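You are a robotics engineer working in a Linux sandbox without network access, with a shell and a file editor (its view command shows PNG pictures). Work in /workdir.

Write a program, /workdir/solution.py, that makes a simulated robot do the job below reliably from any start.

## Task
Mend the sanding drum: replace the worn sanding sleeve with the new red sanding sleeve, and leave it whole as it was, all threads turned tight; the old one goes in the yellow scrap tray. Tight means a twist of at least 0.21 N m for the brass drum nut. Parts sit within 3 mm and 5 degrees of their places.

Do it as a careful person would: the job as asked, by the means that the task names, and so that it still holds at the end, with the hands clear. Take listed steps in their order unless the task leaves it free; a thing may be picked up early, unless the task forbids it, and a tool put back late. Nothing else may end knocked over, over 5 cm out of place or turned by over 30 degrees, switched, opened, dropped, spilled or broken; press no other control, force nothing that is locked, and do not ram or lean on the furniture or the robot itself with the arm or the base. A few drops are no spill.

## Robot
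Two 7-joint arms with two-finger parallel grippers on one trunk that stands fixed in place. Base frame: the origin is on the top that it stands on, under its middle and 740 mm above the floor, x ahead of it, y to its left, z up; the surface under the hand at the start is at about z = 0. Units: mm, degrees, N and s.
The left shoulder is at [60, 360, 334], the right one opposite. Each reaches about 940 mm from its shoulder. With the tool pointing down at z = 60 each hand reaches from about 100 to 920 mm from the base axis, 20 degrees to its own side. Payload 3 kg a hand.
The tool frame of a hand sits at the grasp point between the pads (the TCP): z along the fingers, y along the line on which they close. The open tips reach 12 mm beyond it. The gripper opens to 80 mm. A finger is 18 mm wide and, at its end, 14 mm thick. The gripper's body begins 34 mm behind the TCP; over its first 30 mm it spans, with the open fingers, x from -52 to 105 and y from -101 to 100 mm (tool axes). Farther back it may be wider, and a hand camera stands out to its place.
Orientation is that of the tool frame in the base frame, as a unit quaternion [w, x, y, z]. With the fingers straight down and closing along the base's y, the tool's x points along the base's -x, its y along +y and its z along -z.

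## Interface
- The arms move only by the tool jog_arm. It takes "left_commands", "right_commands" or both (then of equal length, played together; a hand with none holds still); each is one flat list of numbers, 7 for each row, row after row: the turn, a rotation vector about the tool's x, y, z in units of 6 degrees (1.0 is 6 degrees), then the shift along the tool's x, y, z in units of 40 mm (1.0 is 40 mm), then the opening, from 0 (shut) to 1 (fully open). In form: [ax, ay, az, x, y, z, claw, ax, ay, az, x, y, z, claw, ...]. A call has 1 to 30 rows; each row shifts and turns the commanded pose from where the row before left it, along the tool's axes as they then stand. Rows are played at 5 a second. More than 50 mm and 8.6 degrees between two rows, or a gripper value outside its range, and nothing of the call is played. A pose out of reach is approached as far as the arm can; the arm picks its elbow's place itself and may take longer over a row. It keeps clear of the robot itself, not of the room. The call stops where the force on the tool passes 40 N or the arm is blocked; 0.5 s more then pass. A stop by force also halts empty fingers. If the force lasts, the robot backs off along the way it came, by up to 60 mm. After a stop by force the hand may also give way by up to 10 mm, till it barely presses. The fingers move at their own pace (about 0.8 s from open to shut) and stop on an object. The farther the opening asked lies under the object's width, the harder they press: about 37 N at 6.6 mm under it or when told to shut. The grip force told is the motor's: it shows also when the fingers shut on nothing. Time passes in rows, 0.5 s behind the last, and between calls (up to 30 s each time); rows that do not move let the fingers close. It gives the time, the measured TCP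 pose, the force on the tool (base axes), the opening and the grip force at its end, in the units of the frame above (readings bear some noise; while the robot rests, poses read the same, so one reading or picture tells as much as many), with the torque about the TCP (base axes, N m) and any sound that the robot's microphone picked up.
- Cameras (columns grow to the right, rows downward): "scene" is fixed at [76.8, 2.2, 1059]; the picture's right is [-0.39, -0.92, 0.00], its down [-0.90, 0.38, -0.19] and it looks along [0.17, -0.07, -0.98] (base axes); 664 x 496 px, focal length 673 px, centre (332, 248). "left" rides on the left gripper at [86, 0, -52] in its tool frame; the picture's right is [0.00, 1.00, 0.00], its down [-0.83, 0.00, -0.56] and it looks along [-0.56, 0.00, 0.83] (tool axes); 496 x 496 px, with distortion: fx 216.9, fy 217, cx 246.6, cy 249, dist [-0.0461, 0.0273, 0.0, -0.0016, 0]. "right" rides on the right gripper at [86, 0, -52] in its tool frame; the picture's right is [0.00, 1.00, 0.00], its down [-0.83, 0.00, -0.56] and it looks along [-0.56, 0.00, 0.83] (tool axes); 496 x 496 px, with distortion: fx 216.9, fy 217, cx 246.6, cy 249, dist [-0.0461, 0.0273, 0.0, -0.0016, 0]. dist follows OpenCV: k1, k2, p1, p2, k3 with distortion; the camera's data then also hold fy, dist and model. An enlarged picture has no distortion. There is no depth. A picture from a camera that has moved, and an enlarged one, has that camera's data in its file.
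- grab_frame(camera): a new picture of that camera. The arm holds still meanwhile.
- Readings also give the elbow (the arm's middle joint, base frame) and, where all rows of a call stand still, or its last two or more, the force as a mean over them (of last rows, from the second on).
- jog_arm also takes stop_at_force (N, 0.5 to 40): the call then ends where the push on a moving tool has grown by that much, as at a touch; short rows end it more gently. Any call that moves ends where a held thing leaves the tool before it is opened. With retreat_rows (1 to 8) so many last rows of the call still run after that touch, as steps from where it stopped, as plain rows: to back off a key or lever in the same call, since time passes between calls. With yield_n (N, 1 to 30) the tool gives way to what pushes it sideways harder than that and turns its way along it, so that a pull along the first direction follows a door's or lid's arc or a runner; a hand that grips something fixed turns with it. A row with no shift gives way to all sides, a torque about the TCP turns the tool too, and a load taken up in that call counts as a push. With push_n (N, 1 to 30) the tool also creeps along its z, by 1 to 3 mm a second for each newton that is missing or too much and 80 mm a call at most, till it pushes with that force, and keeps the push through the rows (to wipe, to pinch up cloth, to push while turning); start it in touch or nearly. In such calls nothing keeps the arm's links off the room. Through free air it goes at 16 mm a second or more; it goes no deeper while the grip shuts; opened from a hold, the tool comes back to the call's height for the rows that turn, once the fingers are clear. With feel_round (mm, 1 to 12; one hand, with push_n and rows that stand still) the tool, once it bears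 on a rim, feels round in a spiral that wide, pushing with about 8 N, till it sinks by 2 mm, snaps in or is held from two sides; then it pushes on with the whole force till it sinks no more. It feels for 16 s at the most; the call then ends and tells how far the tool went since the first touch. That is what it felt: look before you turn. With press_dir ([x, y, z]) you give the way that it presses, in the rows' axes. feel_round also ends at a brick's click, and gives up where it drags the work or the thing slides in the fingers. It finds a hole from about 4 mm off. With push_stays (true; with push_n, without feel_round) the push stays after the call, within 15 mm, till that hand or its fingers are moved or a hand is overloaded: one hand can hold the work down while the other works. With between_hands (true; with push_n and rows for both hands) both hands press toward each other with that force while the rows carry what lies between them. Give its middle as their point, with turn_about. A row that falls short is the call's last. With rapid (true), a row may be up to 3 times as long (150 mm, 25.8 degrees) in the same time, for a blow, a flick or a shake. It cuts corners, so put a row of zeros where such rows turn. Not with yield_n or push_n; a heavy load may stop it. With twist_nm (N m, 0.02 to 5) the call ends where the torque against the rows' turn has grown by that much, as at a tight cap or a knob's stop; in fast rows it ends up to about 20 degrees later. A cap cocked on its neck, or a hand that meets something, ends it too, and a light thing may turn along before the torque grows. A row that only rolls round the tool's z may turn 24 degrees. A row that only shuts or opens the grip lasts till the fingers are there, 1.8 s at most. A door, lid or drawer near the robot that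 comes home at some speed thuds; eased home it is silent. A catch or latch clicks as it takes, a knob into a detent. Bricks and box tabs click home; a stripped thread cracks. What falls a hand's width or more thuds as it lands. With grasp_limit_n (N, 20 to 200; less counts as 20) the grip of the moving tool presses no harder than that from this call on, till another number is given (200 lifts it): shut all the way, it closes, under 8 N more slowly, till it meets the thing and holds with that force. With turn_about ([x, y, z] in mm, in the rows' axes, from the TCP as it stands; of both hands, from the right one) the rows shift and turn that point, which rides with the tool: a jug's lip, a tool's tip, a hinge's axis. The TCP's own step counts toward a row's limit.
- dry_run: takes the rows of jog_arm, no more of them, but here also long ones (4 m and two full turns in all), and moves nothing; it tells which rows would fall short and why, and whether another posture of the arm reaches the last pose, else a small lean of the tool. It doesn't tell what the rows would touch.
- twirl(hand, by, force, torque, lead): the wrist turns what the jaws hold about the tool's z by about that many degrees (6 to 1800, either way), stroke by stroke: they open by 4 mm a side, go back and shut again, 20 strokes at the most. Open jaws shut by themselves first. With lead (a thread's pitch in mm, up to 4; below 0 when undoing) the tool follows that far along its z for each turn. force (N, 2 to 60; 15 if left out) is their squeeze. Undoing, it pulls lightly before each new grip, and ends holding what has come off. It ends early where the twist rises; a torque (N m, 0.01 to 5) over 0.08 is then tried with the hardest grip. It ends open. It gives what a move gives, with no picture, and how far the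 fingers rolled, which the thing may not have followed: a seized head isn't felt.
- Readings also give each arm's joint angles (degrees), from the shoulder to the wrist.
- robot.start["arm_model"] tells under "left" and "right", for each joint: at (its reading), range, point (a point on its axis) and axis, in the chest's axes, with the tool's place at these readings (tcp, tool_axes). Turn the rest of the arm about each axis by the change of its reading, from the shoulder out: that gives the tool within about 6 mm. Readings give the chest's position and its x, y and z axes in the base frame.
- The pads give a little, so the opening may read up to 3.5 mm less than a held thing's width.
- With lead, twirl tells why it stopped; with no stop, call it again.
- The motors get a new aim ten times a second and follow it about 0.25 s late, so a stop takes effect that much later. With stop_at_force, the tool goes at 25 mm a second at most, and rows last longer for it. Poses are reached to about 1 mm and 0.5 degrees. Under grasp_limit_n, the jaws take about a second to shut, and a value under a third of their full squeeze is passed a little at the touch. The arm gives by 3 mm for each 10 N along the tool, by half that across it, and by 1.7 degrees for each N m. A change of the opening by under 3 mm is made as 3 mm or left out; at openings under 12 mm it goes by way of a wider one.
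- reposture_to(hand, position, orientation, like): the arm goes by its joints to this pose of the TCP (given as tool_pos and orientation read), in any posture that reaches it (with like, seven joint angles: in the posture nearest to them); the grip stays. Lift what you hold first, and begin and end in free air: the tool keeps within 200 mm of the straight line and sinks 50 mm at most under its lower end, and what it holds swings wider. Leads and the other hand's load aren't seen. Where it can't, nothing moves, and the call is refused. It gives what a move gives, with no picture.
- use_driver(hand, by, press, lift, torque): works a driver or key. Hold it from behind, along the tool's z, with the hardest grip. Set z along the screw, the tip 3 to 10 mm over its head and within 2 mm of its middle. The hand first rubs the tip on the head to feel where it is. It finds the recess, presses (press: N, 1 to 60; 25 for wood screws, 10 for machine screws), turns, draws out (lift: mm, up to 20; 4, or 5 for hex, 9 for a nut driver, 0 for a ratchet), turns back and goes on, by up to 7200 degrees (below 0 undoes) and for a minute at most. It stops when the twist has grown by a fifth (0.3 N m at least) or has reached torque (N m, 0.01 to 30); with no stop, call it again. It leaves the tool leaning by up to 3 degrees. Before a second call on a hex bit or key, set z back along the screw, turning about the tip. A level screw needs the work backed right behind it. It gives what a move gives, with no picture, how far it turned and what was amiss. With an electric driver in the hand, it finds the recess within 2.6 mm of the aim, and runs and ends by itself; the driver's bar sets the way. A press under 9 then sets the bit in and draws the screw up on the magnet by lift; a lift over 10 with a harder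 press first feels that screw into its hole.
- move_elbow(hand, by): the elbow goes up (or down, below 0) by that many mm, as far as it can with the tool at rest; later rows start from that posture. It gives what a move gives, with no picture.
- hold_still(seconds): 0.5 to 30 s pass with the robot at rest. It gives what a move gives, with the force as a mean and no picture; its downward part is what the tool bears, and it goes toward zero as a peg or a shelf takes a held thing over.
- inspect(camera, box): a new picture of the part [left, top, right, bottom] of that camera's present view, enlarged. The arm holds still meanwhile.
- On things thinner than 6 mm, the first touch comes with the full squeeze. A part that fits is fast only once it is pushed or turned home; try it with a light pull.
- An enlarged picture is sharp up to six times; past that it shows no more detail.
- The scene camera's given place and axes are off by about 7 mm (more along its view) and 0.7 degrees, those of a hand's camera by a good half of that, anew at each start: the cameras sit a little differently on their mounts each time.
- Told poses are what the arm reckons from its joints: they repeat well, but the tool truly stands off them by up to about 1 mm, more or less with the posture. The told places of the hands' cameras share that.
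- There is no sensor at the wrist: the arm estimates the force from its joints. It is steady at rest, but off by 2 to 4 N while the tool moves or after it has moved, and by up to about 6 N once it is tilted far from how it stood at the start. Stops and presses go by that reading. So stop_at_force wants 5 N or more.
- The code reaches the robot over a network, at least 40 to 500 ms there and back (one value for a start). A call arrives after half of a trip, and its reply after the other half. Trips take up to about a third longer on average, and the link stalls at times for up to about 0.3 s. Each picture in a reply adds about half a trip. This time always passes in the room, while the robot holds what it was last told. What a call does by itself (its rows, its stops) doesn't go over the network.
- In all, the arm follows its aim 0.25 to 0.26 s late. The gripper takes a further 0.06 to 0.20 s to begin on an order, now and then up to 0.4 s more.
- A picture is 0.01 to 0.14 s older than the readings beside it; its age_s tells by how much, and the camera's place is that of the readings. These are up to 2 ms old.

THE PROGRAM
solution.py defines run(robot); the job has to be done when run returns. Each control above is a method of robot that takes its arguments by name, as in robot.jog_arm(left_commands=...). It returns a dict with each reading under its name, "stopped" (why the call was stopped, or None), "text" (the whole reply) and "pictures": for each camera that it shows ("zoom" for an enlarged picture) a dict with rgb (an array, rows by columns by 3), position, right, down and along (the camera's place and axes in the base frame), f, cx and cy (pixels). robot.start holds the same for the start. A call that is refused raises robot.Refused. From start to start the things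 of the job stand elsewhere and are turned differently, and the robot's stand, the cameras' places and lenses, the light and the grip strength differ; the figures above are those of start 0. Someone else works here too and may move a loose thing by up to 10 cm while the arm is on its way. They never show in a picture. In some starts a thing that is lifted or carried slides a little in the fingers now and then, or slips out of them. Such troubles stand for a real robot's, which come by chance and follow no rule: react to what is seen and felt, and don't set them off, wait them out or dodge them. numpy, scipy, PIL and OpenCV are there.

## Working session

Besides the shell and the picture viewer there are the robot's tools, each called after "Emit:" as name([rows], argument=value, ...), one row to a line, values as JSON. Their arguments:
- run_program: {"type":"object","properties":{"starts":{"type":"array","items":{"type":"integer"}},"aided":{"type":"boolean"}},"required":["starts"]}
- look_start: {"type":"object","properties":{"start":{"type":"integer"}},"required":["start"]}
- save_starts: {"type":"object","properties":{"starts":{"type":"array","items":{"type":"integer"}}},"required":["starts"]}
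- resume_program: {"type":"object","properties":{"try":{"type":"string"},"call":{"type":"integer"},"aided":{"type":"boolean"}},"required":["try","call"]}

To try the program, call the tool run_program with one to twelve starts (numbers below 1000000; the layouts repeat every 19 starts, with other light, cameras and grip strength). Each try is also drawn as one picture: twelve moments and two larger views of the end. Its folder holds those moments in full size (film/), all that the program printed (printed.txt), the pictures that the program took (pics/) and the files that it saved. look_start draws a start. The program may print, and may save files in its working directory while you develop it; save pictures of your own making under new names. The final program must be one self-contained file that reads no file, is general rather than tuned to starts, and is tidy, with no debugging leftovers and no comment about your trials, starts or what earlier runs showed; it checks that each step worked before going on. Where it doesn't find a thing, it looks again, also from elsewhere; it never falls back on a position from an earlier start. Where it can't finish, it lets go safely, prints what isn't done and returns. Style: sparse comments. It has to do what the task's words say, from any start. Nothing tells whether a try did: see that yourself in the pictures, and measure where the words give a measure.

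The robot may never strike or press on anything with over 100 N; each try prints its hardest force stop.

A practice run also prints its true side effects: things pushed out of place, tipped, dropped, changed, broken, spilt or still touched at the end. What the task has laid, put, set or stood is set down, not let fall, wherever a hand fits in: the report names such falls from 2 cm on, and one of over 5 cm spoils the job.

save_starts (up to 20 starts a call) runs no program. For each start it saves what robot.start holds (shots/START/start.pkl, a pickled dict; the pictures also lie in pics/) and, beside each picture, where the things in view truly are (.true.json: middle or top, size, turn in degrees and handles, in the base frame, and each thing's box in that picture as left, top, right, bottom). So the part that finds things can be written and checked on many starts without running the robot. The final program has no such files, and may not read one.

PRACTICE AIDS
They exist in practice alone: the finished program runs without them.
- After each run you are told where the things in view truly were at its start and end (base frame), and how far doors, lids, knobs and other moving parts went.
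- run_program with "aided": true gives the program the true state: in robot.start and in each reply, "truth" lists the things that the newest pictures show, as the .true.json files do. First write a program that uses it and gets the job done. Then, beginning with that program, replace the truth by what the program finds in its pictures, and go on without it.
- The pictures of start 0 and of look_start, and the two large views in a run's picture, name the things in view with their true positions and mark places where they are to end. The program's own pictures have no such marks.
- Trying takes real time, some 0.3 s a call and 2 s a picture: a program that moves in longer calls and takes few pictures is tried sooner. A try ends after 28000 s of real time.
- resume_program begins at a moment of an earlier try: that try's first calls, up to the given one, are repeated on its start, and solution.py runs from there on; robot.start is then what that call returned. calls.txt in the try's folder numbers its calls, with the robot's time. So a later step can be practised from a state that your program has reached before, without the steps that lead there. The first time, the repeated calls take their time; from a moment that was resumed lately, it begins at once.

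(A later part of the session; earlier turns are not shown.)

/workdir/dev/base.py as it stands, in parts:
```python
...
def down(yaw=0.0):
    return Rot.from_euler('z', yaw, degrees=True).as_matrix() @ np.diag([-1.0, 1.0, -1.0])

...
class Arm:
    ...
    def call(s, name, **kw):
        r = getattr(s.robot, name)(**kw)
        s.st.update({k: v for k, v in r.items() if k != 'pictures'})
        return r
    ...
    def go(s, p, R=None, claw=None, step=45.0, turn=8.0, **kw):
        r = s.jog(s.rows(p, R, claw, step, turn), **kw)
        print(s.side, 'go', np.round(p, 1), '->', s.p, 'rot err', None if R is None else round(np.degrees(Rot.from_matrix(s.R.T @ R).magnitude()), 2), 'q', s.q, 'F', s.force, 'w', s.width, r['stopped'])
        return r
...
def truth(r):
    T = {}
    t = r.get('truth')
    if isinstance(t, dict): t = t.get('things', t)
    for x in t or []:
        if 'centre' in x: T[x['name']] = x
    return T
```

View /workdir/pics/a.png

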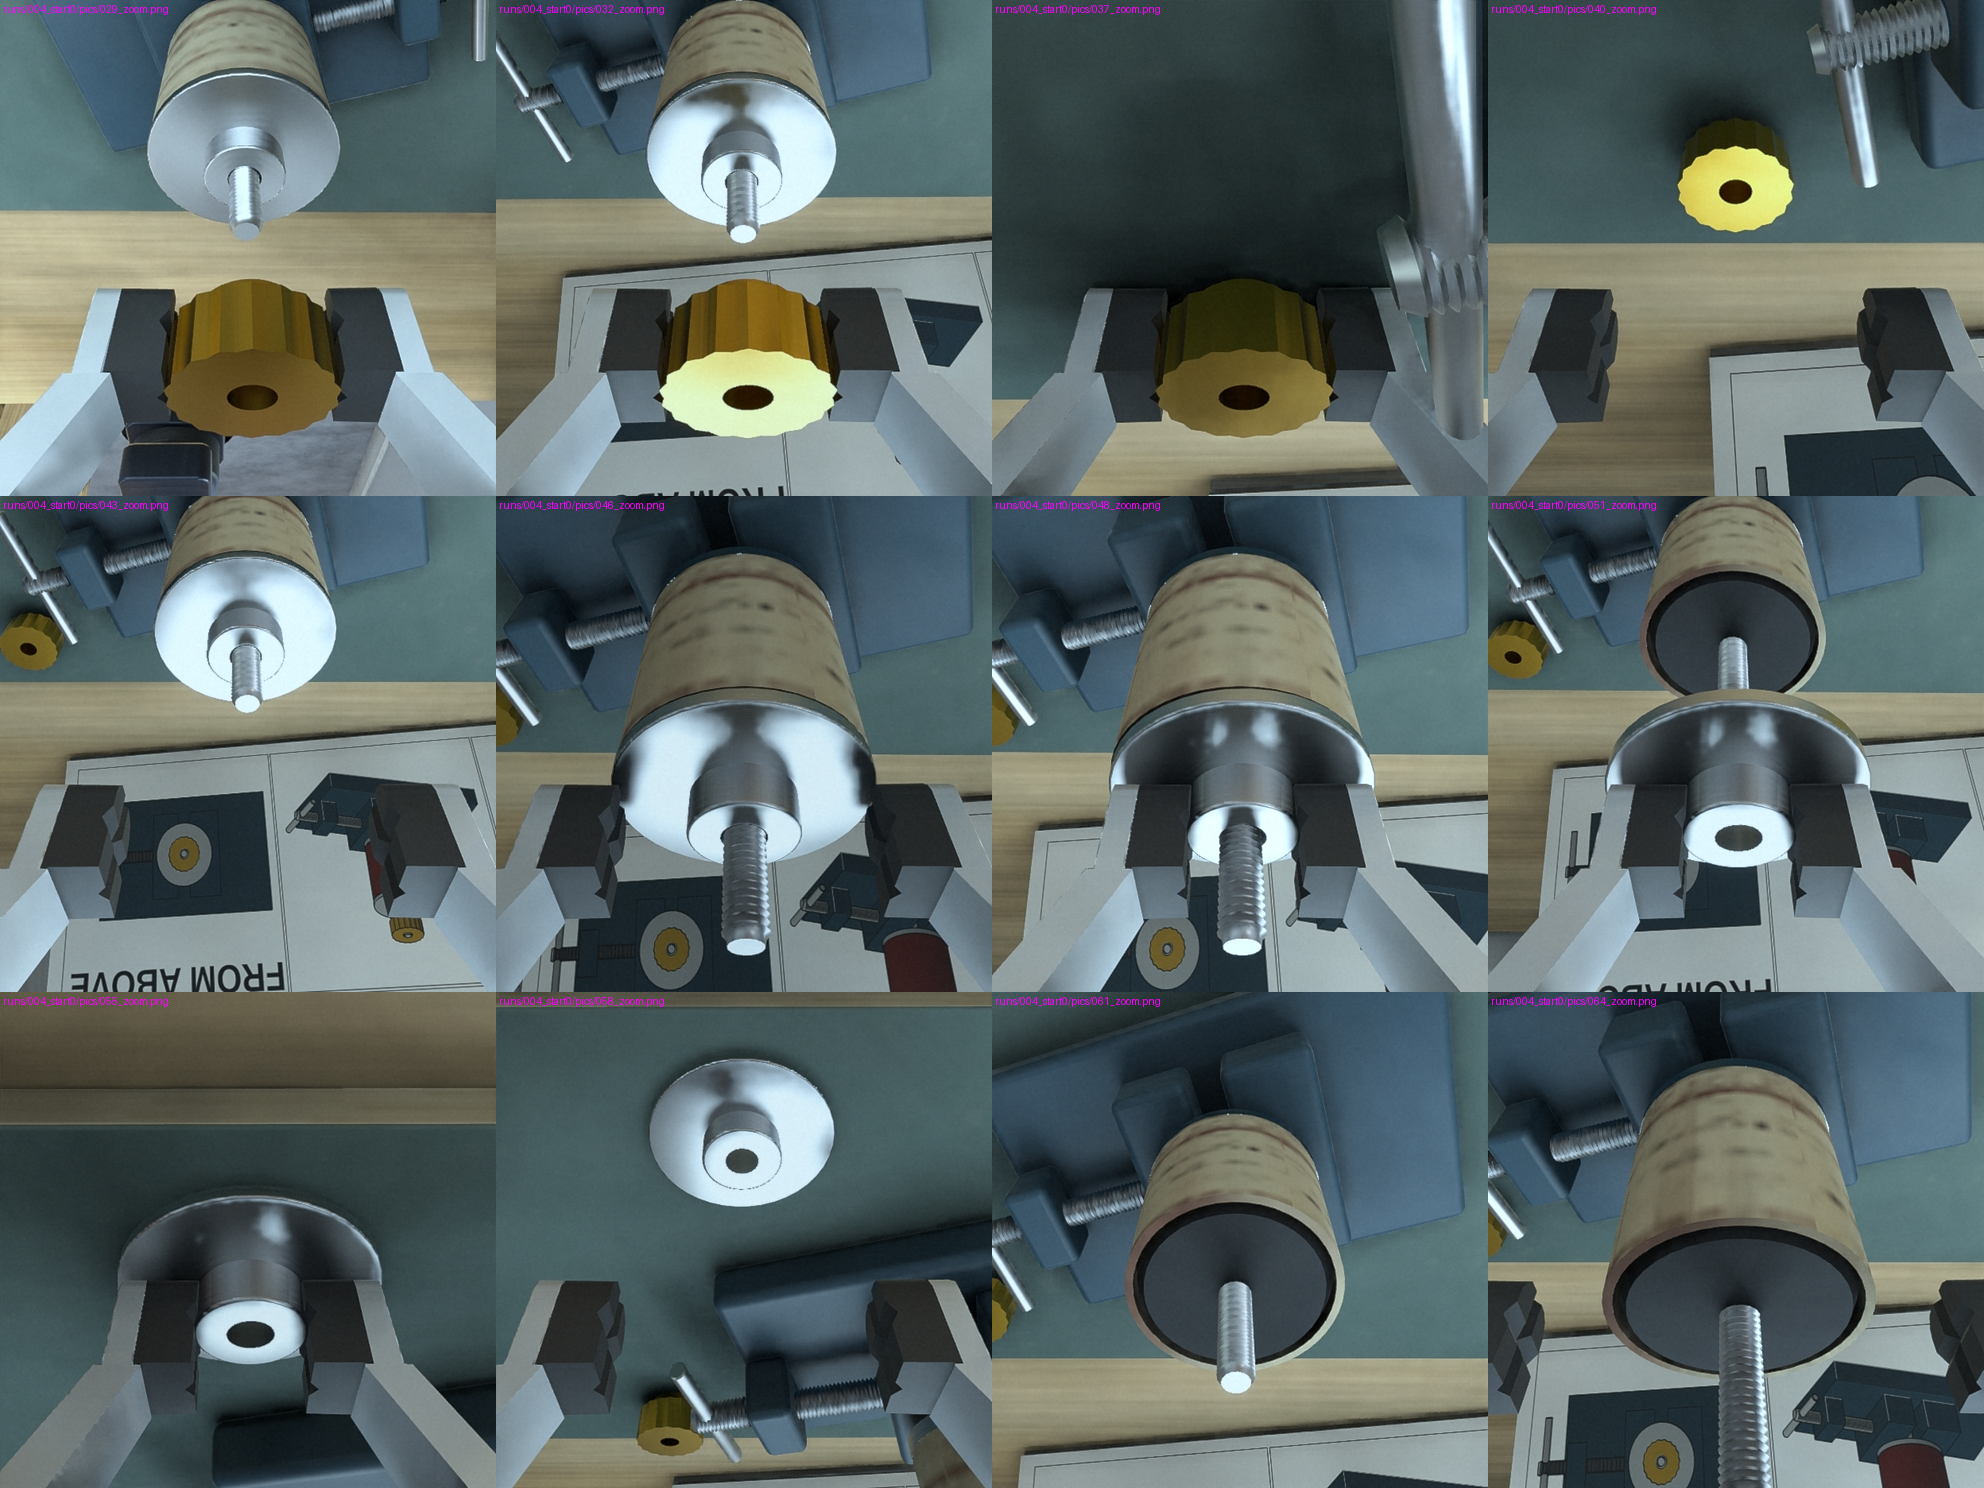

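```bash
cd /workdir; cat > dev/e4.py <<'EOF'
import time
DATA = []
def proj(cam, P):
    d = np.asarray(P, float) - cam['position']
    z = d @ cam['along']
    return cam['cx'] + cam['f'] * (d @ cam['right']) / z, cam['cy'] + cam['f'] * (d @ cam['down']) / z, z
def run(robot):
    st = dict(robot.start)
    L, A = Arm(robot, 'left', st), Arm(robot, 'right', st)
    T = truth(robot.start)
    def snap(a, tag, P=None, half=45):
        if P is None:
            r = a.call('grab_frame', camera=a.side); pic = r['pictures'][a.side]
        else:
            c0 = robot.start['pictures'][a.side]
            cam = dict(position=a.p + a.R @ [86, 0, -52], right=a.R @ [0, 1, 0], down=a.R @ [-.827, 0, -.562], along=a.R @ [-.562, 0, .827], f=c0['f'], cx=c0['cx'], cy=c0['cy'])
            u, v, z = proj(cam, P)
            h = max(42, half * c0['f'] / z)
            u, v = np.clip([u, v], h, 496 - h)
            r = a.call('inspect', camera=a.side, box=[int(u - h), int(v - h), int(u + h), int(v + h)]); pic = r['pictures']['zoom']
        T.update(truth(r))
        DATA.append(dict(tag=tag, side=a.side, p=a.p, R=a.R, pic=pic, truth=dict(T), width=a.width))
    L.go([450, 330, 380], down(0))
    A.go([290, -110, 370], down(0)); snap(A, 'survey')
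    c = np.array(T['brass drum nut']['centre']) + [0, 0, 9]
    for a in (A, L):
        if a is L:
            L.go([290, 110, 370], down(0)); snap(L, 'survey')
        sg = 1 if a is A else -1
        for h, yaw in [(110, 0), (25, 0), (25, 90*sg), (25, 180*sg), (110, 180*sg)]:
            if abs(yaw) == 180 and h == 25: a.go(c + [0, 0, h], down(170 * sg))
            a.go(c + [0, 0, h], down(yaw)); snap(a, 'cal', c, 35)
        a.go(c + [0, 0, 150], down(90 * sg))
        if a is A:
            t = np.array(T['yellow scrap tray']['centre'])
            A.go([t[0], t[1], 230], down(30)); snap(A, 'tray')
            A.go([450, -330, 380], down(0))
    s = np.array(T['new red sanding sleeve']['centre'])
    L.go([s[0] + 40, s[1], 260], down(-45)); snap(L, 'red', s, 70)
    L.go([s[0] + 40, s[1], 260], down(-135)); snap(L, 'red', s, 70)
    for yaw in (-180, -135, -90, -45, 0):
        rows = [*L.rows([s[0], s[1], 200], down(yaw), step=4000, turn=360)]
        rows.append([0, 0, 0, 0, 0, 138 / 40, 1])
        r = L.robot.dry_run(left_commands=[float(v) for row in rows for v in row])
        print(yaw, {k: v for k, v in r.items()})
    pickle.dump(DATA, open('data.pkl', 'wb'))
EOF
cat dev/base.py dev/e4.py > solution.py
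```

```text
(no output)
```

Emit:
run_program(starts=[1,3,7,8,10,12,14,16], aided=true)

```text
start 1: the program ran to its end; ended at 49 s after 41 calls; force stops 0; side effects: none; picture: runs/005_start1/film.png
truly, at the start (base frame, mm): sanding drum middle [302.0, -120.0, 77.0], turned -94.0 degrees; new red sanding sleeve middle [175.0, 22.0, 37.0], turned 28.0 degrees; drum washer middle [303.0, -109.0, 117.0], turned -94.0 degrees; brass drum nut middle [303.0, -109.0, 131.0], turned -94.0 degrees; worn sanding sleeve middle [303.0, -109.0, 85.0], turned -94.0 degrees; yellow scrap tray top [260.0, 205.0, 16.0], turned -90.0 degrees; sanding drum leaflet middle [530.0, 71.0, 133.0], turned -97.0 degrees; blue sanding sleeve middle [300.0, -270.0, 37.0], turned -90.0 degrees
truly, at the end (base frame, mm): sanding drum middle [302.0, -120.0, 77.0], turned -94.0 degrees; new red sanding sleeve middle [175.0, 22.0, 37.0], turned 28.0 degrees; drum washer middle [303.0, -109.0, 117.0], turned -94.0 degrees; brass drum nut middle [303.0, -109.0, 131.0], turned -94.0 degrees; worn sanding sleeve middle [303.0, -109.0, 85.0], turned -94.0 degrees; yellow scrap tray top [260.0, 205.0, 16.0], turned -90.0 degrees; sanding drum board middle [260.0, -20.0, 6.0], turned -90.0 degrees; yellow scrap tray middle [260.0, 205.0, 27.0], turned -90.0 degrees; sanding drum leaflet middle [530.0, 71.0, 133.0], turned -97.0 degrees; blue sanding sleeve middle [300.0, -270.0, 37.0], turned -90.0 degrees
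rum nut', 'centre': [303.0, -109.0, 131.0], 'size': [30.0, 30.0, 17.0], 'yaw': -94.0, 'tilt': 0, 'foot_top_z': [123.0, 140.0]}, {'name': 'worn sanding sleeve', 'centre': [303.0, -109.0, 85.0], 'size': [54.0, 54.0, 50.0], 'yaw': -94.0, 'tilt': 0, 'foot_top_z': [60.0, 110.0]}, {'name': 'yellow scrap tray', 'top': [260.0, 205.0, 16.0], 'size': [114.0, 114.0], 'yaw': -90.0}, {'name': 'sanding drum board', 'centre': [260.0, -20.0, 6.0], 'size': [620.0, 240.0, 12.0], 'yaw': -90.0, 'tilt': 0, 'foot_top_z': [0.0, 12.0]}, {'name': 'yellow scrap tray', 'centre': [260.0, 205.0, 27.0], 'size': [130.0, 130.0, 30.0], 'yaw': -90.0, 'tilt': 0, 'foot_top_z': [12.0, 42.0]}, {'name': 'sanding drum leaflet', 'centre': [530.0, 71.0, 133.0], 'size': [420.0, 193.0, 265.0], 'yaw': -97.0, 'tilt': 0, 'foot_top_z': [0.0, 265.0]}, {'name': 'blue sanding sleeve', 'centre': [300.0, -270.0, 37.0], 'size': [54.0, 54.0, 50.0], 'yaw': -90.0, 'tilt': 0, 'foot_top_z': [12.0, 62.0]}], 'pictures': {}}
0 {'stopped': None, 'text': 'every row is in reach', 'every row is in reach': '', 'truth': [{'name': 'sanding drum', 'centre': [302.0, -120.0, 77.0], 'size': [182.0, 100.0, 129.0], 'yaw': -94.0, 'tilt': 0, 'foot_top_z': [12.0, 141.0]}, {'name': 'new red sanding sleeve', 'centre': [175.0, 22.0, 37.0], 'size': [54.0, 54.0, 50.0], 'yaw': 28.0, 'tilt': 0, 'foot_top_z': [12.0, 62.0]}, {'name': 'drum washer', 'centre': [303.0, -109.0, 117.0], 'size': [54.0, 54.0, 12.0], 'yaw': -94.0, 'tilt': 0, 'foot_top_z': [111.0, 123.0]}, {'name': 'brass drum nut', 'centre': [303.0, -109.0, 131.0], 'size': [30.0, 30.0, 17.0], 'yaw': -94.0, 'tilt': 0, 'foot_top_z': [123.0, 140.0]}, {'name': 'worn sanding sleeve', 'centre': [303.0, -109.0, 85.0], 'size': [54.0, 54.0, 50.0], 'yaw': -94.0, 'tilt': 0, 'foot_top_z': [60.0, 110.0]}, {'name':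 'yellow scrap tray', 'top': [260.0, 205.0, 16.0], 'size': [114.0, 114.0], 'yaw': -90.0}, {'name': 'sanding drum board', 'centre': [260.0, -20.0, 6.0], 'size': [620.0, 240.0, 12.0], 'yaw': -90.0, 'tilt': 0, 'foot_top_z': [0.0, 12.0]}, {'name': 'yellow scrap tray', 'centre': [260.0, 205.0, 27.0], 'size': [130.0, 130.0, 30.0], 'yaw': -90.0, 'tilt': 0, 'foot_top_z': [12.0, 42.0]}, {'name': 'sanding drum leaflet', 'centre': [530.0, 71.0, 133.0], 'size': [420.0, 193.0, 265.0], 'yaw': -97.0, 'tilt': 0, 'foot_top_z': [0.0, 265.0]}, {'name': 'blue sanding sleeve', 'centre': [300.0, -270.0, 37.0], 'size': [54.0, 54.0, 50.0], 'yaw': -90.0, 'tilt': 0, 'foot_top_z': [12.0, 62.0]}], 'pictures': {}}

start 3: the program ran to its end; ended at 45 s after 41 calls; force stops 0; side effects: none; picture: runs/005_start3/film.png
truly, at the start (base frame, mm): sanding drum middle [320.0, -64.0, 77.0], turned -63.0 degrees; new red sanding sleeve middle [176.0, -122.0, 33.0], turned -118.0 degrees; drum washer middle [315.0, -54.0, 117.0], turned -63.0 degrees; brass drum nut middle [315.0, -54.0, 131.0], turned -63.0 degrees; worn sanding sleeve middle [315.0, -54.0, 85.0], turned -63.0 degrees; yellow scrap tray top [310.0, 205.0, 16.0], turned -90.0 degrees; sanding drum leaflet middle [566.0, 36.0, 133.0], turned -95.0 degrees; blue sanding sleeve middle [350.0, -270.0, 37.0], turned -90.0 degrees; yellow scrap tray middle [310.0, 205.0, 27.0], turned -90.0 degrees
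truly, at the end (base frame, mm): sanding drum middle [320.0, -64.0, 77.0], turned -63.0 degrees; new red sanding sleeve middle [176.0, -122.0, 33.0], turned -118.0 degrees; drum washer middle [315.0, -54.0, 117.0], turned -63.0 degrees; brass drum nut middle [315.0, -54.0, 131.0], turned -63.0 degrees; worn sanding sleeve middle [315.0, -54.0, 85.0], turned -63.0 degrees; yellow scrap tray top [310.0, 205.0, 16.0], turned -90.0 degrees; sanding drum board middle [310.0, -20.0, 6.0], turned -90.0 degrees; blue sanding sleeve middle [350.0, -270.0, 37.0], turned -90.0 degrees; yellow scrap tray middle [310.0, 205.0, 27.0], turned -90.0 degrees; sanding drum leaflet middle [566.0, 36.0, 133.0], turned -95.0 degrees
drum nut', 'centre': [315.0, -54.0, 131.0], 'size': [30.0, 30.0, 17.0], 'yaw': -63.0, 'tilt': 0, 'foot_top_z': [123.0, 140.0]}, {'name': 'worn sanding sleeve', 'centre': [315.0, -54.0, 85.0], 'size': [54.0, 54.0, 50.0], 'yaw': -63.0, 'tilt': 0, 'foot_top_z': [60.0, 110.0]}, {'name': 'yellow scrap tray', 'top': [310.0, 205.0, 16.0], 'size': [114.0, 114.0], 'yaw': -90.0}, {'name': 'sanding drum board', 'centre': [310.0, -20.0, 6.0], 'size': [620.0, 240.0, 12.0], 'yaw': -90.0, 'tilt': 0, 'foot_top_z': [0.0, 12.0]}, {'name': 'blue sanding sleeve', 'centre': [350.0, -270.0, 37.0], 'size': [54.0, 54.0, 50.0], 'yaw': -90.0, 'tilt': 0, 'foot_top_z': [12.0, 62.0]}, {'name': 'yellow scrap tray', 'centre': [310.0, 205.0, 27.0], 'size': [130.0, 130.0, 30.0], 'yaw': -90.0, 'tilt': 0, 'foot_top_z': [12.0, 42.0]}, {'name': 'sanding drum leaflet', 'centre': [566.0, 36.0, 133.0], 'size': [420.0, 193.0, 265.0], 'yaw': -95.0, 'tilt': 0, 'foot_top_z': [0.0, 265.0]}], 'pictures': {}}
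0 {'stopped': None, 'text': 'every row is in reach', 'every row is in reach': '', 'truth': [{'name': 'sanding drum', 'centre': [320.0, -64.0, 77.0], 'size': [182.0, 100.0, 129.0], 'yaw': -63.0, 'tilt': 0, 'foot_top_z': [12.0, 141.0]}, {'name': 'new red sanding sleeve', 'centre': [176.0, -122.0, 33.0], 'size': [54.0, 54.0, 50.0], 'yaw': -118.0, 'tilt': 22, 'foot_top_z': [-4.0, 71.0]}, {'name': 'drum washer', 'centre': [315.0, -54.0, 117.0], 'size': [54.0, 54.0, 12.0], 'yaw': -63.0, 'tilt': 0, 'foot_top_z': [111.0, 123.0]}, {'name': 'brass drum nut', 'centre': [315.0, -54.0, 131.0], 'size': [30.0, 30.0, 17.0], 'yaw': -63.0, 'tilt': 0, 'foot_top_z': [123.0, 140.0]}, {'name': 'worn sanding sleeve', 'centre': [315.0, -54.0, 85.0], 'size': [54.0, 54.0, 50.0], 'yaw': -63.0, 'tilt': 0, 'foot_top_z': [60.0, 110.0]}, {'name': 'yellow scrap tray', 'top': [310.0, 205.0, 16.0], 'size': [114.0, 114.0], 'yaw': -90.0}, {'name': 'sanding drum board', 'centre': [310.0, -20.0, 6.0], 'size': [620.0, 240.0, 12.0], 'yaw': -90.0, 'tilt': 0, 'foot_top_z': [0.0, 12.0]}, {'name': 'blue sanding sleeve', 'centre': [350.0, -270.0, 37.0], 'size': [54.0, 54.0, 50.0], 'yaw': -90.0, 'tilt': 0, 'foot_top_z': [12.0, 62.0]}, {'name': 'yellow scrap tray', 'centre': [310.0, 205.0, 27.0], 'size': [130.0, 130.0, 30.0], 'yaw': -90.0, 'tilt': 0, 'foot_top_z': [12.0, 42.0]}, {'name': 'sanding drum leaflet', 'centre': [566.0, 36.0, 133.0], 'size': [420.0, 193.0, 265.0], 'yaw': -95.0, 'tilt': 0, 'foot_top_z': [0.0, 265.0]}], 'pictures': {}}

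start 7: the program ran to its end; ended at 43 s after 41 calls; force stops 0; side effects: none; picture: runs/005_start7/film.png
truly, at the start (base frame, mm): sanding drum middle [286.0, -111.0, 77.0], turned -74.0 degrees; new red sanding sleeve middle [151.0, -250.0, 37.0], turned -101.0 degrees; drum washer middle [283.0, -100.0, 117.0], turned -74.0 degrees; brass drum nut middle [283.0, -100.0, 131.0], turned -74.0 degrees; worn sanding sleeve middle [283.0, -100.0, 85.0], turned -74.0 degrees; blue sanding sleeve middle [300.0, -320.0, 37.0], turned -90.0 degrees; sanding drum leaflet middle [538.0, -144.0, 133.0], turned -94.0 degrees
truly, at the end (base frame, mm): sanding drum middle [286.0, -111.0, 77.0], turned -74.0 degrees; new red sanding sleeve middle [151.0, -250.0, 37.0], turned -101.0 degrees; drum washer middle [283.0, -100.0, 117.0], turned -74.0 degrees; brass drum nut middle [283.0, -100.0, 131.0], turned -74.0 degrees; worn sanding sleeve middle [283.0, -100.0, 85.0], turned -74.0 degrees; yellow scrap tray top [260.0, 155.0, 16.0], turned -90.0 degrees; blue sanding sleeve middle [300.0, -320.0, 37.0], turned -90.0 degrees; sanding drum board middle [260.0, -70.0, 6.0], turned -90.0 degrees; sanding drum leaflet middle [538.0, -144.0, 133.0], turned -94.0 degrees; yellow scrap tray middle [260.0, 155.0, 27.0], turned -90.0 degrees
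 scrap tray', 'top': [260.0, 155.0, 16.0], 'size': [114.0, 114.0], 'yaw': -90.0}, {'name': 'blue sanding sleeve', 'centre': [300.0, -320.0, 37.0], 'size': [54.0, 54.0, 50.0], 'yaw': -90.0, 'tilt': 0, 'foot_top_z': [12.0, 62.0]}, {'name': 'sanding drum board', 'centre': [260.0, -70.0, 6.0], 'size': [620.0, 240.0, 12.0], 'yaw': -90.0, 'tilt': 0, 'foot_top_z': [0.0, 12.0]}, {'name': 'sanding drum leaflet', 'centre': [538.0, -144.0, 133.0], 'size': [420.0, 193.0, 265.0], 'yaw': -94.0, 'tilt': 0, 'foot_top_z': [0.0, 265.0]}, {'name': 'yellow scrap tray', 'centre': [260.0, 155.0, 27.0], 'size': [130.0, 130.0, 30.0], 'yaw': -90.0, 'tilt': 0, 'foot_top_z': [12.0, 42.0]}], 'pictures': {}}
0 {'stopped': None, 'text': 'left hand would fall short: row 1, 2 (row 1: the arm would meet the other arm; short by 118.0 mm and 63.0 degrees; no clear posture reaches the last pose from here)', 'left hand would fall short': 'row 1, 2 (row 1: the arm would meet the other arm; short by 118.0 mm and 63.0 degrees; no clear posture reaches the last pose from here)', 'truth': [{'name': 'sanding drum', 'centre': [286.0, -111.0, 77.0], 'size': [182.0, 100.0, 129.0], 'yaw': -74.0, 'tilt': 0, 'foot_top_z': [12.0, 141.0]}, {'name': 'new red sanding sleeve', 'centre': [151.0, -250.0, 37.0], 'size': [54.0, 54.0, 50.0], 'yaw': -101.0, 'tilt': 0, 'foot_top_z': [12.0, 62.0]}, {'name': 'drum washer', 'centre': [283.0, -100.0, 117.0], 'size': [54.0, 54.0, 12.0], 'yaw': -74.0, 'tilt': 0, 'foot_top_z': [111.0, 123.0]}, {'name': 'brass drum nut', 'centre': [283.0, -100.0, 131.0], 'size': [30.0, 30.0, 17.0], 'yaw': -74.0, 'tilt': 0, 'foot_top_z': [123.0, 140.0]}, {'name': 'worn sanding sleeve', 'centre': [283.0, -100.0, 85.0], 'size': [54.0, 54.0, 50.0], 'yaw': -74.0, 'tilt': 0, 'foot_top_z': [60.0, 110.0]}, {'name':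 'yellow scrap tray', 'top': [260.0, 155.0, 16.0], 'size': [114.0, 114.0], 'yaw': -90.0}, {'name': 'blue sanding sleeve', 'centre': [300.0, -320.0, 37.0], 'size': [54.0, 54.0, 50.0], 'yaw': -90.0, 'tilt': 0, 'foot_top_z': [12.0, 62.0]}, {'name': 'sanding drum board', 'centre': [260.0, -70.0, 6.0], 'size': [620.0, 240.0, 12.0], 'yaw': -90.0, 'tilt': 0, 'foot_top_z': [0.0, 12.0]}, {'name': 'sanding drum leaflet', 'centre': [538.0, -144.0, 133.0], 'size': [420.0, 193.0, 265.0], 'yaw': -94.0, 'tilt': 0, 'foot_top_z': [0.0, 265.0]}, {'name': 'yellow scrap tray', 'centre': [260.0, 155.0, 27.0], 'size': [130.0, 130.0, 30.0], 'yaw': -90.0, 'tilt': 0, 'foot_top_z': [12.0, 42.0]}], 'pictures': {}}

start 8: the program ran to its end; ended at 46 s after 41 calls; force stops 0; side effects: none; picture: runs/005_start8/film.png
truly, at the start (base frame, mm): sanding drum middle [262.0, 48.0, 77.0], turned -77.0 degrees; new red sanding sleeve middle [126.0, -147.0, 34.0], turned 39.0 degrees; drum washer middle [260.0, 59.0, 117.0], turned -77.0 degrees; brass drum nut middle [260.0, 59.0, 131.0], turned -77.0 degrees; worn sanding sleeve middle [260.0, 59.0, 85.0], turned -77.0 degrees; yellow scrap tray top [260.0, 255.0, 16.0], turned -90.0 degrees; sanding drum leaflet middle [501.0, 66.0, 133.0], turned -89.0 degrees
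truly, at the end (base frame, mm): sanding drum middle [262.0, 48.0, 77.0], turned -77.0 degrees; new red sanding sleeve middle [126.0, -147.0, 34.0], turned 39.0 degrees; drum washer middle [260.0, 59.0, 117.0], turned -77.0 degrees; brass drum nut middle [260.0, 59.0, 131.0], turned -77.0 degrees; worn sanding sleeve middle [260.0, 59.0, 85.0], turned -77.0 degrees; yellow scrap tray top [260.0, 255.0, 16.0], turned -90.0 degrees; blue sanding sleeve middle [300.0, -220.0, 37.0], turned -90.0 degrees; sanding drum board middle [260.0, 30.0, 6.0], turned -90.0 degrees; sanding drum leaflet middle [501.0, 66.0, 133.0], turned -89.0 degrees
]}, {'name': 'brass drum nut', 'centre': [260.0, 59.0, 131.0], 'size': [30.0, 30.0, 17.0], 'yaw': -77.0, 'tilt': 0, 'foot_top_z': [123.0, 140.0]}, {'name': 'worn sanding sleeve', 'centre': [260.0, 59.0, 85.0], 'size': [54.0, 54.0, 50.0], 'yaw': -77.0, 'tilt': 0, 'foot_top_z': [60.0, 110.0]}, {'name': 'yellow scrap tray', 'top': [260.0, 255.0, 16.0], 'size': [114.0, 114.0], 'yaw': -90.0}, {'name': 'blue sanding sleeve', 'centre': [300.0, -220.0, 37.0], 'size': [54.0, 54.0, 50.0], 'yaw': -90.0, 'tilt': 0, 'foot_top_z': [12.0, 62.0]}, {'name': 'sanding drum board', 'centre': [260.0, 30.0, 6.0], 'size': [620.0, 240.0, 12.0], 'yaw': -90.0, 'tilt': 0, 'foot_top_z': [0.0, 12.0]}, {'name': 'sanding drum leaflet', 'centre': [501.0, 66.0, 133.0], 'size': [420.0, 193.0, 265.0], 'yaw': -89.0, 'tilt': 0, 'foot_top_z': [0.0, 265.0]}], 'pictures': {}}
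0 {'stopped': None, 'text': 'left hand would fall short: row 1, 2 (row 1: the arm would meet the other arm; short by 30.0 mm and 56.0 degrees; another posture of the arm reaches the last pose)', 'left hand would fall short': 'row 1, 2 (row 1: the arm would meet the other arm; short by 30.0 mm and 56.0 degrees; another posture of the arm reaches the last pose)', 'truth': [{'name': 'sanding drum', 'centre': [262.0, 48.0, 77.0], 'size': [182.0, 100.0, 129.0], 'yaw': -77.0, 'tilt': 0, 'foot_top_z': [12.0, 141.0]}, {'name': 'new red sanding sleeve', 'centre': [126.0, -147.0, 34.0], 'size': [54.0, 54.0, 50.0], 'yaw': 39.0, 'tilt': 23, 'foot_top_z': [-4.0, 71.0]}, {'name': 'drum washer', 'centre': [260.0, 59.0, 117.0], 'size': [54.0, 54.0, 12.0], 'yaw': -77.0, 'tilt': 0, 'foot_top_z': [111.0, 123.0]}, {'name': 'brass drum nut', 'centre': [260.0, 59.0, 131.0], 'size': [30.0, 30.0, 17.0], 'yaw': -77.0, 'tilt': 0, 'foot_top_z': [123.0, 140.0]}, {'name': 'worn sanding sleeve', 'centre': [260.0, 59.0, 85.0], 'size': [54.0, 54.0, 50.0], 'yaw': -77.0, 'tilt': 0, 'foot_top_z': [60.0, 110.0]}, {'name': 'yellow scrap tray', 'top': [260.0, 255.0, 16.0], 'size': [114.0, 114.0], 'yaw': -90.0}, {'name': 'blue sanding sleeve', 'centre': [300.0, -220.0, 37.0], 'size': [54.0, 54.0, 50.0], 'yaw': -90.0, 'tilt': 0, 'foot_top_z': [12.0, 62.0]}, {'name': 'sanding drum board', 'centre': [260.0, 30.0, 6.0], 'size': [620.0, 240.0, 12.0], 'yaw': -90.0, 'tilt': 0, 'foot_top_z': [0.0, 12.0]}, {'name': 'sanding drum leaflet', 'centre': [501.0, 66.0, 133.0], 'size': [420.0, 193.0, 265.0], 'yaw': -89.0, 'tilt': 0, 'foot_top_z': [0.0, 265.0]}], 'pictures': {}}

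start 10: the program ran to its end; ended at 56 s after 41 calls; force stops 0; side effects: none; picture: runs/005_start10/film.png
truly, at the start (base frame, mm): sanding drum middle [275.0, -20.0, 77.0], turned -94.0 degrees; new red sanding sleeve middle [149.0, -235.0, 37.0], turned -88.0 degrees; drum washer middle [276.0, -9.0, 117.0], turned -94.0 degrees; brass drum nut middle [276.0, -9.0, 131.0], turned -94.0 degrees; worn sanding sleeve middle [276.0, -9.0, 85.0], turned -94.0 degrees; yellow scrap tray top [260.0, 205.0, 16.0], turned -90.0 degrees; sanding drum leaflet middle [536.0, -49.0, 133.0], turned -79.0 degrees; blue sanding sleeve middle [300.0, -270.0, 37.0], turned -90.0 degrees
truly, at the end (base frame, mm): sanding drum middle [275.0, -20.0, 77.0], turned -94.0 degrees; new red sanding sleeve middle [149.0, -235.0, 37.0], turned -88.0 degrees; drum washer middle [276.0, -9.0, 117.0], turned -94.0 degrees; brass drum nut middle [276.0, -9.0, 131.0], turned -94.0 degrees; worn sanding sleeve middle [276.0, -9.0, 85.0], turned -94.0 degrees; yellow scrap tray top [260.0, 205.0, 16.0], turned -90.0 degrees; blue sanding sleeve middle [300.0, -270.0, 37.0], turned -90.0 degrees; sanding drum board middle [260.0, -20.0, 6.0], turned -90.0 degrees; sanding drum leaflet middle [536.0, -49.0, 133.0], turned -79.0 degrees
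ng sleeve', 'centre': [276.0, -9.0, 85.0], 'size': [54.0, 54.0, 50.0], 'yaw': -94.0, 'tilt': 0, 'foot_top_z': [60.0, 110.0]}, {'name': 'yellow scrap tray', 'top': [260.0, 205.0, 16.0], 'size': [114.0, 114.0], 'yaw': -90.0}, {'name': 'blue sanding sleeve', 'centre': [300.0, -270.0, 37.0], 'size': [54.0, 54.0, 50.0], 'yaw': -90.0, 'tilt': 0, 'foot_top_z': [12.0, 62.0]}, {'name': 'sanding drum board', 'centre': [260.0, -20.0, 6.0], 'size': [620.0, 240.0, 12.0], 'yaw': -90.0, 'tilt': 0, 'foot_top_z': [0.0, 12.0]}, {'name': 'sanding drum leaflet', 'centre': [536.0, -49.0, 133.0], 'size': [420.0, 193.0, 265.0], 'yaw': -79.0, 'tilt': 0, 'foot_top_z': [0.0, 265.0]}], 'pictures': {}}
0 {'stopped': None, 'text': 'left hand would fall short: row 1, 2 (row 1: the arm would meet the other arm; short by 105.0 mm and 56.0 degrees; no clear posture reaches the last pose from here; it does with the tool turned by [-21.0, 21.0, 0.0] degrees about the base axes)', 'left hand would fall short': 'row 1, 2 (row 1: the arm would meet the other arm; short by 105.0 mm and 56.0 degrees; no clear posture reaches the last pose from here; it does with the tool turned by [-21.0, 21.0, 0.0] degrees about the base axes)', 'truth': [{'name': 'sanding drum', 'centre': [275.0, -20.0, 77.0], 'size': [182.0, 100.0, 129.0], 'yaw': -94.0, 'tilt': 0, 'foot_top_z': [12.0, 141.0]}, {'name': 'new red sanding sleeve', 'centre': [149.0, -235.0, 37.0], 'size': [54.0, 54.0, 50.0], 'yaw': -88.0, 'tilt': 0, 'foot_top_z': [12.0, 62.0]}, {'name': 'drum washer', 'centre': [276.0, -9.0, 117.0], 'size': [54.0, 54.0, 12.0], 'yaw': -94.0, 'tilt': 0, 'foot_top_z': [111.0, 123.0]}, {'name': 'brass drum nut', 'centre': [276.0, -9.0, 131.0], 'size': [30.0, 30.0, 17.0], 'yaw': -94.0, 'tilt': 0, 'foot_top_z': [123.0, 140.0]}, {'name':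 'worn sanding sleeve', 'centre': [276.0, -9.0, 85.0], 'size': [54.0, 54.0, 50.0], 'yaw': -94.0, 'tilt': 0, 'foot_top_z': [60.0, 110.0]}, {'name': 'yellow scrap tray', 'top': [260.0, 205.0, 16.0], 'size': [114.0, 114.0], 'yaw': -90.0}, {'name': 'blue sanding sleeve', 'centre': [300.0, -270.0, 37.0], 'size': [54.0, 54.0, 50.0], 'yaw': -90.0, 'tilt': 0, 'foot_top_z': [12.0, 62.0]}, {'name': 'sanding drum board', 'centre': [260.0, -20.0, 6.0], 'size': [620.0, 240.0, 12.0], 'yaw': -90.0, 'tilt': 0, 'foot_top_z': [0.0, 12.0]}, {'name': 'sanding drum leaflet', 'centre': [536.0, -49.0, 133.0], 'size': [420.0, 193.0, 265.0], 'yaw': -79.0, 'tilt': 0, 'foot_top_z': [0.0, 265.0]}], 'pictures': {}}

start 12: the program crashed; ended at 0 s after 1 calls; force stops 0; side effects: none; picture: runs/005_start12/film.png
truly, at the start (base frame, mm): sanding drum middle [328.0, -40.0, 77.0], turned -42.0 degrees; new red sanding sleeve middle [174.0, -246.0, 33.0], turned 67.0 degrees; drum washer middle [320.0, -32.0, 117.0], turned -42.0 degrees; brass drum nut middle [320.0, -32.0, 131.0], turned -42.0 degrees; worn sanding sleeve middle [320.0, -32.0, 85.0], turned -42.0 degrees; yellow scrap tray top [310.0, 205.0, 16.0], turned -90.0 degrees; sanding drum leaflet middle [574.0, -66.0, 133.0], turned -96.0 degrees; blue sanding sleeve middle [350.0, -270.0, 37.0], turned -90.0 degrees; yellow scrap tray middle [310.0, 205.0, 27.0], turned -90.0 degrees
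truly, at the end (base frame, mm): sanding drum middle [328.0, -40.0, 77.0], turned -42.0 degrees; new red sanding sleeve middle [174.0, -246.0, 33.0], turned 67.0 degrees; drum washer middle [320.0, -32.0, 117.0], turned -42.0 degrees; brass drum nut middle [320.0, -32.0, 131.0], turned -42.0 degrees; worn sanding sleeve middle [320.0, -32.0, 85.0], turned -42.0 degrees; yellow scrap tray top [310.0, 205.0, 16.0], turned -90.0 degrees; sanding drum leaflet middle [574.0, -66.0, 133.0], turned -96.0 degrees; blue sanding sleeve middle [350.0, -270.0, 37.0], turned -90.0 degrees; yellow scrap tray middle [310.0, 205.0, 27.0], turned -90.0 degrees
Traceback (most recent call last):
  File "solution.py", line 93, in run
    L.go([450, 330, 380], down(0))
    ~~~~^^^^^^^^^^^^^^^^^^^^^^^^^^
  File "solution.py", line 56, in go
    r = s.jog(s.rows(p, R, claw, step, turn), **kw)
  File "solution.py", line 51, in jog
    r = s.call('jog_arm', **{s.side + '_commands': [float(v) for row in rows[i:i+30] for v in row]}, **kw)
  File "solution.py", line 34, in call
    r = getattr(s.robot, name)(**kw)
Refused: 1.00125 is not a number from 0 to 1

start 14: the program ran to its end; ended at 63 s after 41 calls; force stops 0; side effects: none; picture: runs/005_start14/film.png
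truly, at the start (base frame, mm): sanding drum middle [254.0, -109.0, 77.0], turned -77.0 degrees; new red sanding sleeve middle [124.0, -182.0, 33.0], turned 25.0 degrees; drum washer middle [251.0, -98.0, 117.0], turned -77.0 degrees; brass drum nut middle [251.0, -98.0, 131.0], turned -77.0 degrees; worn sanding sleeve middle [251.0, -98.0, 85.0], turned -77.0 degrees; yellow scrap tray top [260.0, 155.0, 16.0], turned -90.0 degrees; sanding drum leaflet middle [515.0, -62.0, 133.0], turned -95.0 degrees
truly, at the end (base frame, mm): sanding drum middle [254.0, -109.0, 77.0], turned -77.0 degrees; new red sanding sleeve middle [124.0, -182.0, 33.0], turned 25.0 degrees; drum washer middle [251.0, -98.0, 117.0], turned -77.0 degrees; brass drum nut middle [251.0, -98.0, 131.0], turned -77.0 degrees; worn sanding sleeve middle [251.0, -98.0, 85.0], turned -77.0 degrees; yellow scrap tray top [260.0, 155.0, 16.0], turned -90.0 degrees; sanding drum board middle [260.0, -70.0, 6.0], turned -90.0 degrees; blue sanding sleeve middle [300.0, -320.0, 37.0], turned -90.0 degrees; sanding drum leaflet middle [515.0, -62.0, 133.0], turned -95.0 degrees; yellow scrap tray middle [260.0, 155.0, 27.0], turned -90.0 degrees
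: [620.0, 240.0, 12.0], 'yaw': -90.0, 'tilt': 0, 'foot_top_z': [0.0, 12.0]}, {'name': 'blue sanding sleeve', 'centre': [300.0, -320.0, 37.0], 'size': [54.0, 54.0, 50.0], 'yaw': -90.0, 'tilt': 0, 'foot_top_z': [12.0, 62.0]}, {'name': 'sanding drum leaflet', 'centre': [515.0, -62.0, 133.0], 'size': [420.0, 193.0, 265.0], 'yaw': -95.0, 'tilt': 0, 'foot_top_z': [0.0, 265.0]}, {'name': 'yellow scrap tray', 'centre': [260.0, 155.0, 27.0], 'size': [130.0, 130.0, 30.0], 'yaw': -90.0, 'tilt': 0, 'foot_top_z': [12.0, 42.0]}], 'pictures': {}}
0 {'stopped': None, 'text': 'left hand would fall short: row 1, 2 (row 1: the arm would meet the other arm; short by 46.0 mm and 85.0 degrees; no clear posture reaches the last pose from here; it does with the tool turned by [-15.0, 0.0, 0.0] degrees about the base axes)', 'left hand would fall short': 'row 1, 2 (row 1: the arm would meet the other arm; short by 46.0 mm and 85.0 degrees; no clear posture reaches the last pose from here; it does with the tool turned by [-15.0, 0.0, 0.0] degrees about the base axes)', 'truth': [{'name': 'sanding drum', 'centre': [254.0, -109.0, 77.0], 'size': [182.0, 100.0, 129.0], 'yaw': -77.0, 'tilt': 0, 'foot_top_z': [12.0, 141.0]}, {'name': 'new red sanding sleeve', 'centre': [124.0, -182.0, 33.0], 'size': [54.0, 54.0, 50.0], 'yaw': 25.0, 'tilt': 20, 'foot_top_z': [-3.0, 69.0]}, {'name': 'drum washer', 'centre': [251.0, -98.0, 117.0], 'size': [54.0, 54.0, 12.0], 'yaw': -77.0, 'tilt': 0, 'foot_top_z': [111.0, 123.0]}, {'name': 'brass drum nut', 'centre': [251.0, -98.0, 131.0], 'size': [30.0, 30.0, 17.0], 'yaw': -77.0, 'tilt': 0, 'foot_top_z': [123.0, 140.0]}, {'name': 'worn sanding sleeve', 'centre': [251.0, -98.0, 85.0], 'size': [54.0, 54.0, 50.0], 'yaw': -77.0, 'tilt': 0, 'foot_top_z': [60.0, 110.0]}, {'name':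 'yellow scrap tray', 'top': [260.0, 155.0, 16.0], 'size': [114.0, 114.0], 'yaw': -90.0}, {'name': 'sanding drum board', 'centre': [260.0, -70.0, 6.0], 'size': [620.0, 240.0, 12.0], 'yaw': -90.0, 'tilt': 0, 'foot_top_z': [0.0, 12.0]}, {'name': 'blue sanding sleeve', 'centre': [300.0, -320.0, 37.0], 'size': [54.0, 54.0, 50.0], 'yaw': -90.0, 'tilt': 0, 'foot_top_z': [12.0, 62.0]}, {'name': 'sanding drum leaflet', 'centre': [515.0, -62.0, 133.0], 'size': [420.0, 193.0, 265.0], 'yaw': -95.0, 'tilt': 0, 'foot_top_z': [0.0, 265.0]}, {'name': 'yellow scrap tray', 'centre': [260.0, 155.0, 27.0], 'size': [130.0, 130.0, 30.0], 'yaw': -90.0, 'tilt': 0, 'foot_top_z': [12.0, 42.0]}], 'pictures': {}}

start 16: the program crashed; ended at 0 s after 1 calls; force stops 0; side effects: none; picture: runs/005_start16/film.png
truly, at the start (base frame, mm): sanding drum middle [326.0, -123.0, 77.0], turned -100.0 degrees; new red sanding sleeve middle [208.0, -67.0, 37.0], turned 115.0 degrees; drum washer middle [328.0, -113.0, 117.0], turned -100.0 degrees; brass drum nut middle [328.0, -113.0, 131.0], turned -100.0 degrees; worn sanding sleeve middle [328.0, -113.0, 85.0], turned -100.0 degrees; yellow scrap tray top [310.0, 105.0, 16.0], turned -90.0 degrees; sanding drum leaflet middle [581.0, -17.0, 133.0], turned -88.0 degrees; blue sanding sleeve middle [350.0, -370.0, 37.0], turned -90.0 degrees; yellow scrap tray middle [310.0, 105.0, 27.0], turned -90.0 degrees; sanding drum board middle [310.0, -120.0, 6.0], turned -90.0 degrees
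truly, at the end (base frame, mm): sanding drum middle [326.0, -123.0, 77.0], turned -100.0 degrees; new red sanding sleeve middle [208.0, -67.0, 37.0], turned 115.0 degrees; drum washer middle [328.0, -113.0, 117.0], turned -100.0 degrees; brass drum nut middle [328.0, -113.0, 131.0], turned -100.0 degrees; worn sanding sleeve middle [328.0, -113.0, 85.0], turned -100.0 degrees; yellow scrap tray top [310.0, 105.0, 16.0], turned -90.0 degrees; sanding drum leaflet middle [581.0, -17.0, 133.0], turned -88.0 degrees; blue sanding sleeve middle [350.0, -370.0, 37.0], turned -90.0 degrees; yellow scrap tray middle [310.0, 105.0, 27.0], turned -90.0 degrees; sanding drum board middle [310.0, -120.0, 6.0], turned -90.0 degrees
Traceback (most recent call last):
  File "solution.py", line 93, in run
    L.go([450, 330, 380], down(0))
    ~~~~^^^^^^^^^^^^^^^^^^^^^^^^^^
  File "solution.py", line 56, in go
    r = s.jog(s.rows(p, R, claw, step, turn), **kw)
  File "solution.py", line 51, in jog
    r = s.call('jog_arm', **{s.side + '_commands': [float(v) for row in rows[i:i+30] for v in row]}, **kw)
  File "solution.py", line 34, in call
    r = getattr(s.robot, name)(**kw)
Refused: 1.00125 is not a number from 0 to 1
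```

```bash
ls -la /workdir/runs/*/printed.txt --time-style=full-iso
```

```text
-rw-r--r-- 1 agent agent  3622 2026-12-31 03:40:18.034533876 +0000 /workdir/runs/002_start0/printed.txt
-rw-r--r-- 1 agent agent  4005 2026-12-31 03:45:58.002550129 +0000 /workdir/runs/003_start0/printed.txt
-rw-r--r-- 1 agent agent 14666 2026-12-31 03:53:58.002573076 +0000 /workdir/runs/004_start0/printed.txt
-rw-r--r-- 1 agent agent 10628 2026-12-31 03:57:07.916245759 +0000 /workdir/runs/005_start1/printed.txt
-rw-r--r-- 1 agent agent 11851 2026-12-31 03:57:11.395775084 +0000 /workdir/runs/005_start10/printed.txt
-rw-r--r-- 1 agent agent   908 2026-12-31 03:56:22.858580001 +0000 /workdir/runs/005_start12/printed.txt
-rw-r--r-- 1 agent agent 12435 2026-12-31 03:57:03.411626667 +0000 /workdir/runs/005_start14/printed.txt
-rw-r--r-- 1 agent agent   908 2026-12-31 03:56:35.858580622 +0000 /workdir/runs/005_start16/printed.txt
-rw-r--r-- 1 agent agent 10549 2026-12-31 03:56:55.706581571 +0000 /workdir/runs/005_start3/printed.txt
-rw-r--r-- 1 agent agent 12391 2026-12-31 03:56:55.086964542 +0000 /workdir/runs/005_start7/printed.txt
-rw-r--r-- 1 agent agent 10598 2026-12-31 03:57:08.566582186 +0000 /workdir/runs/005_start8/printed.txt
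```

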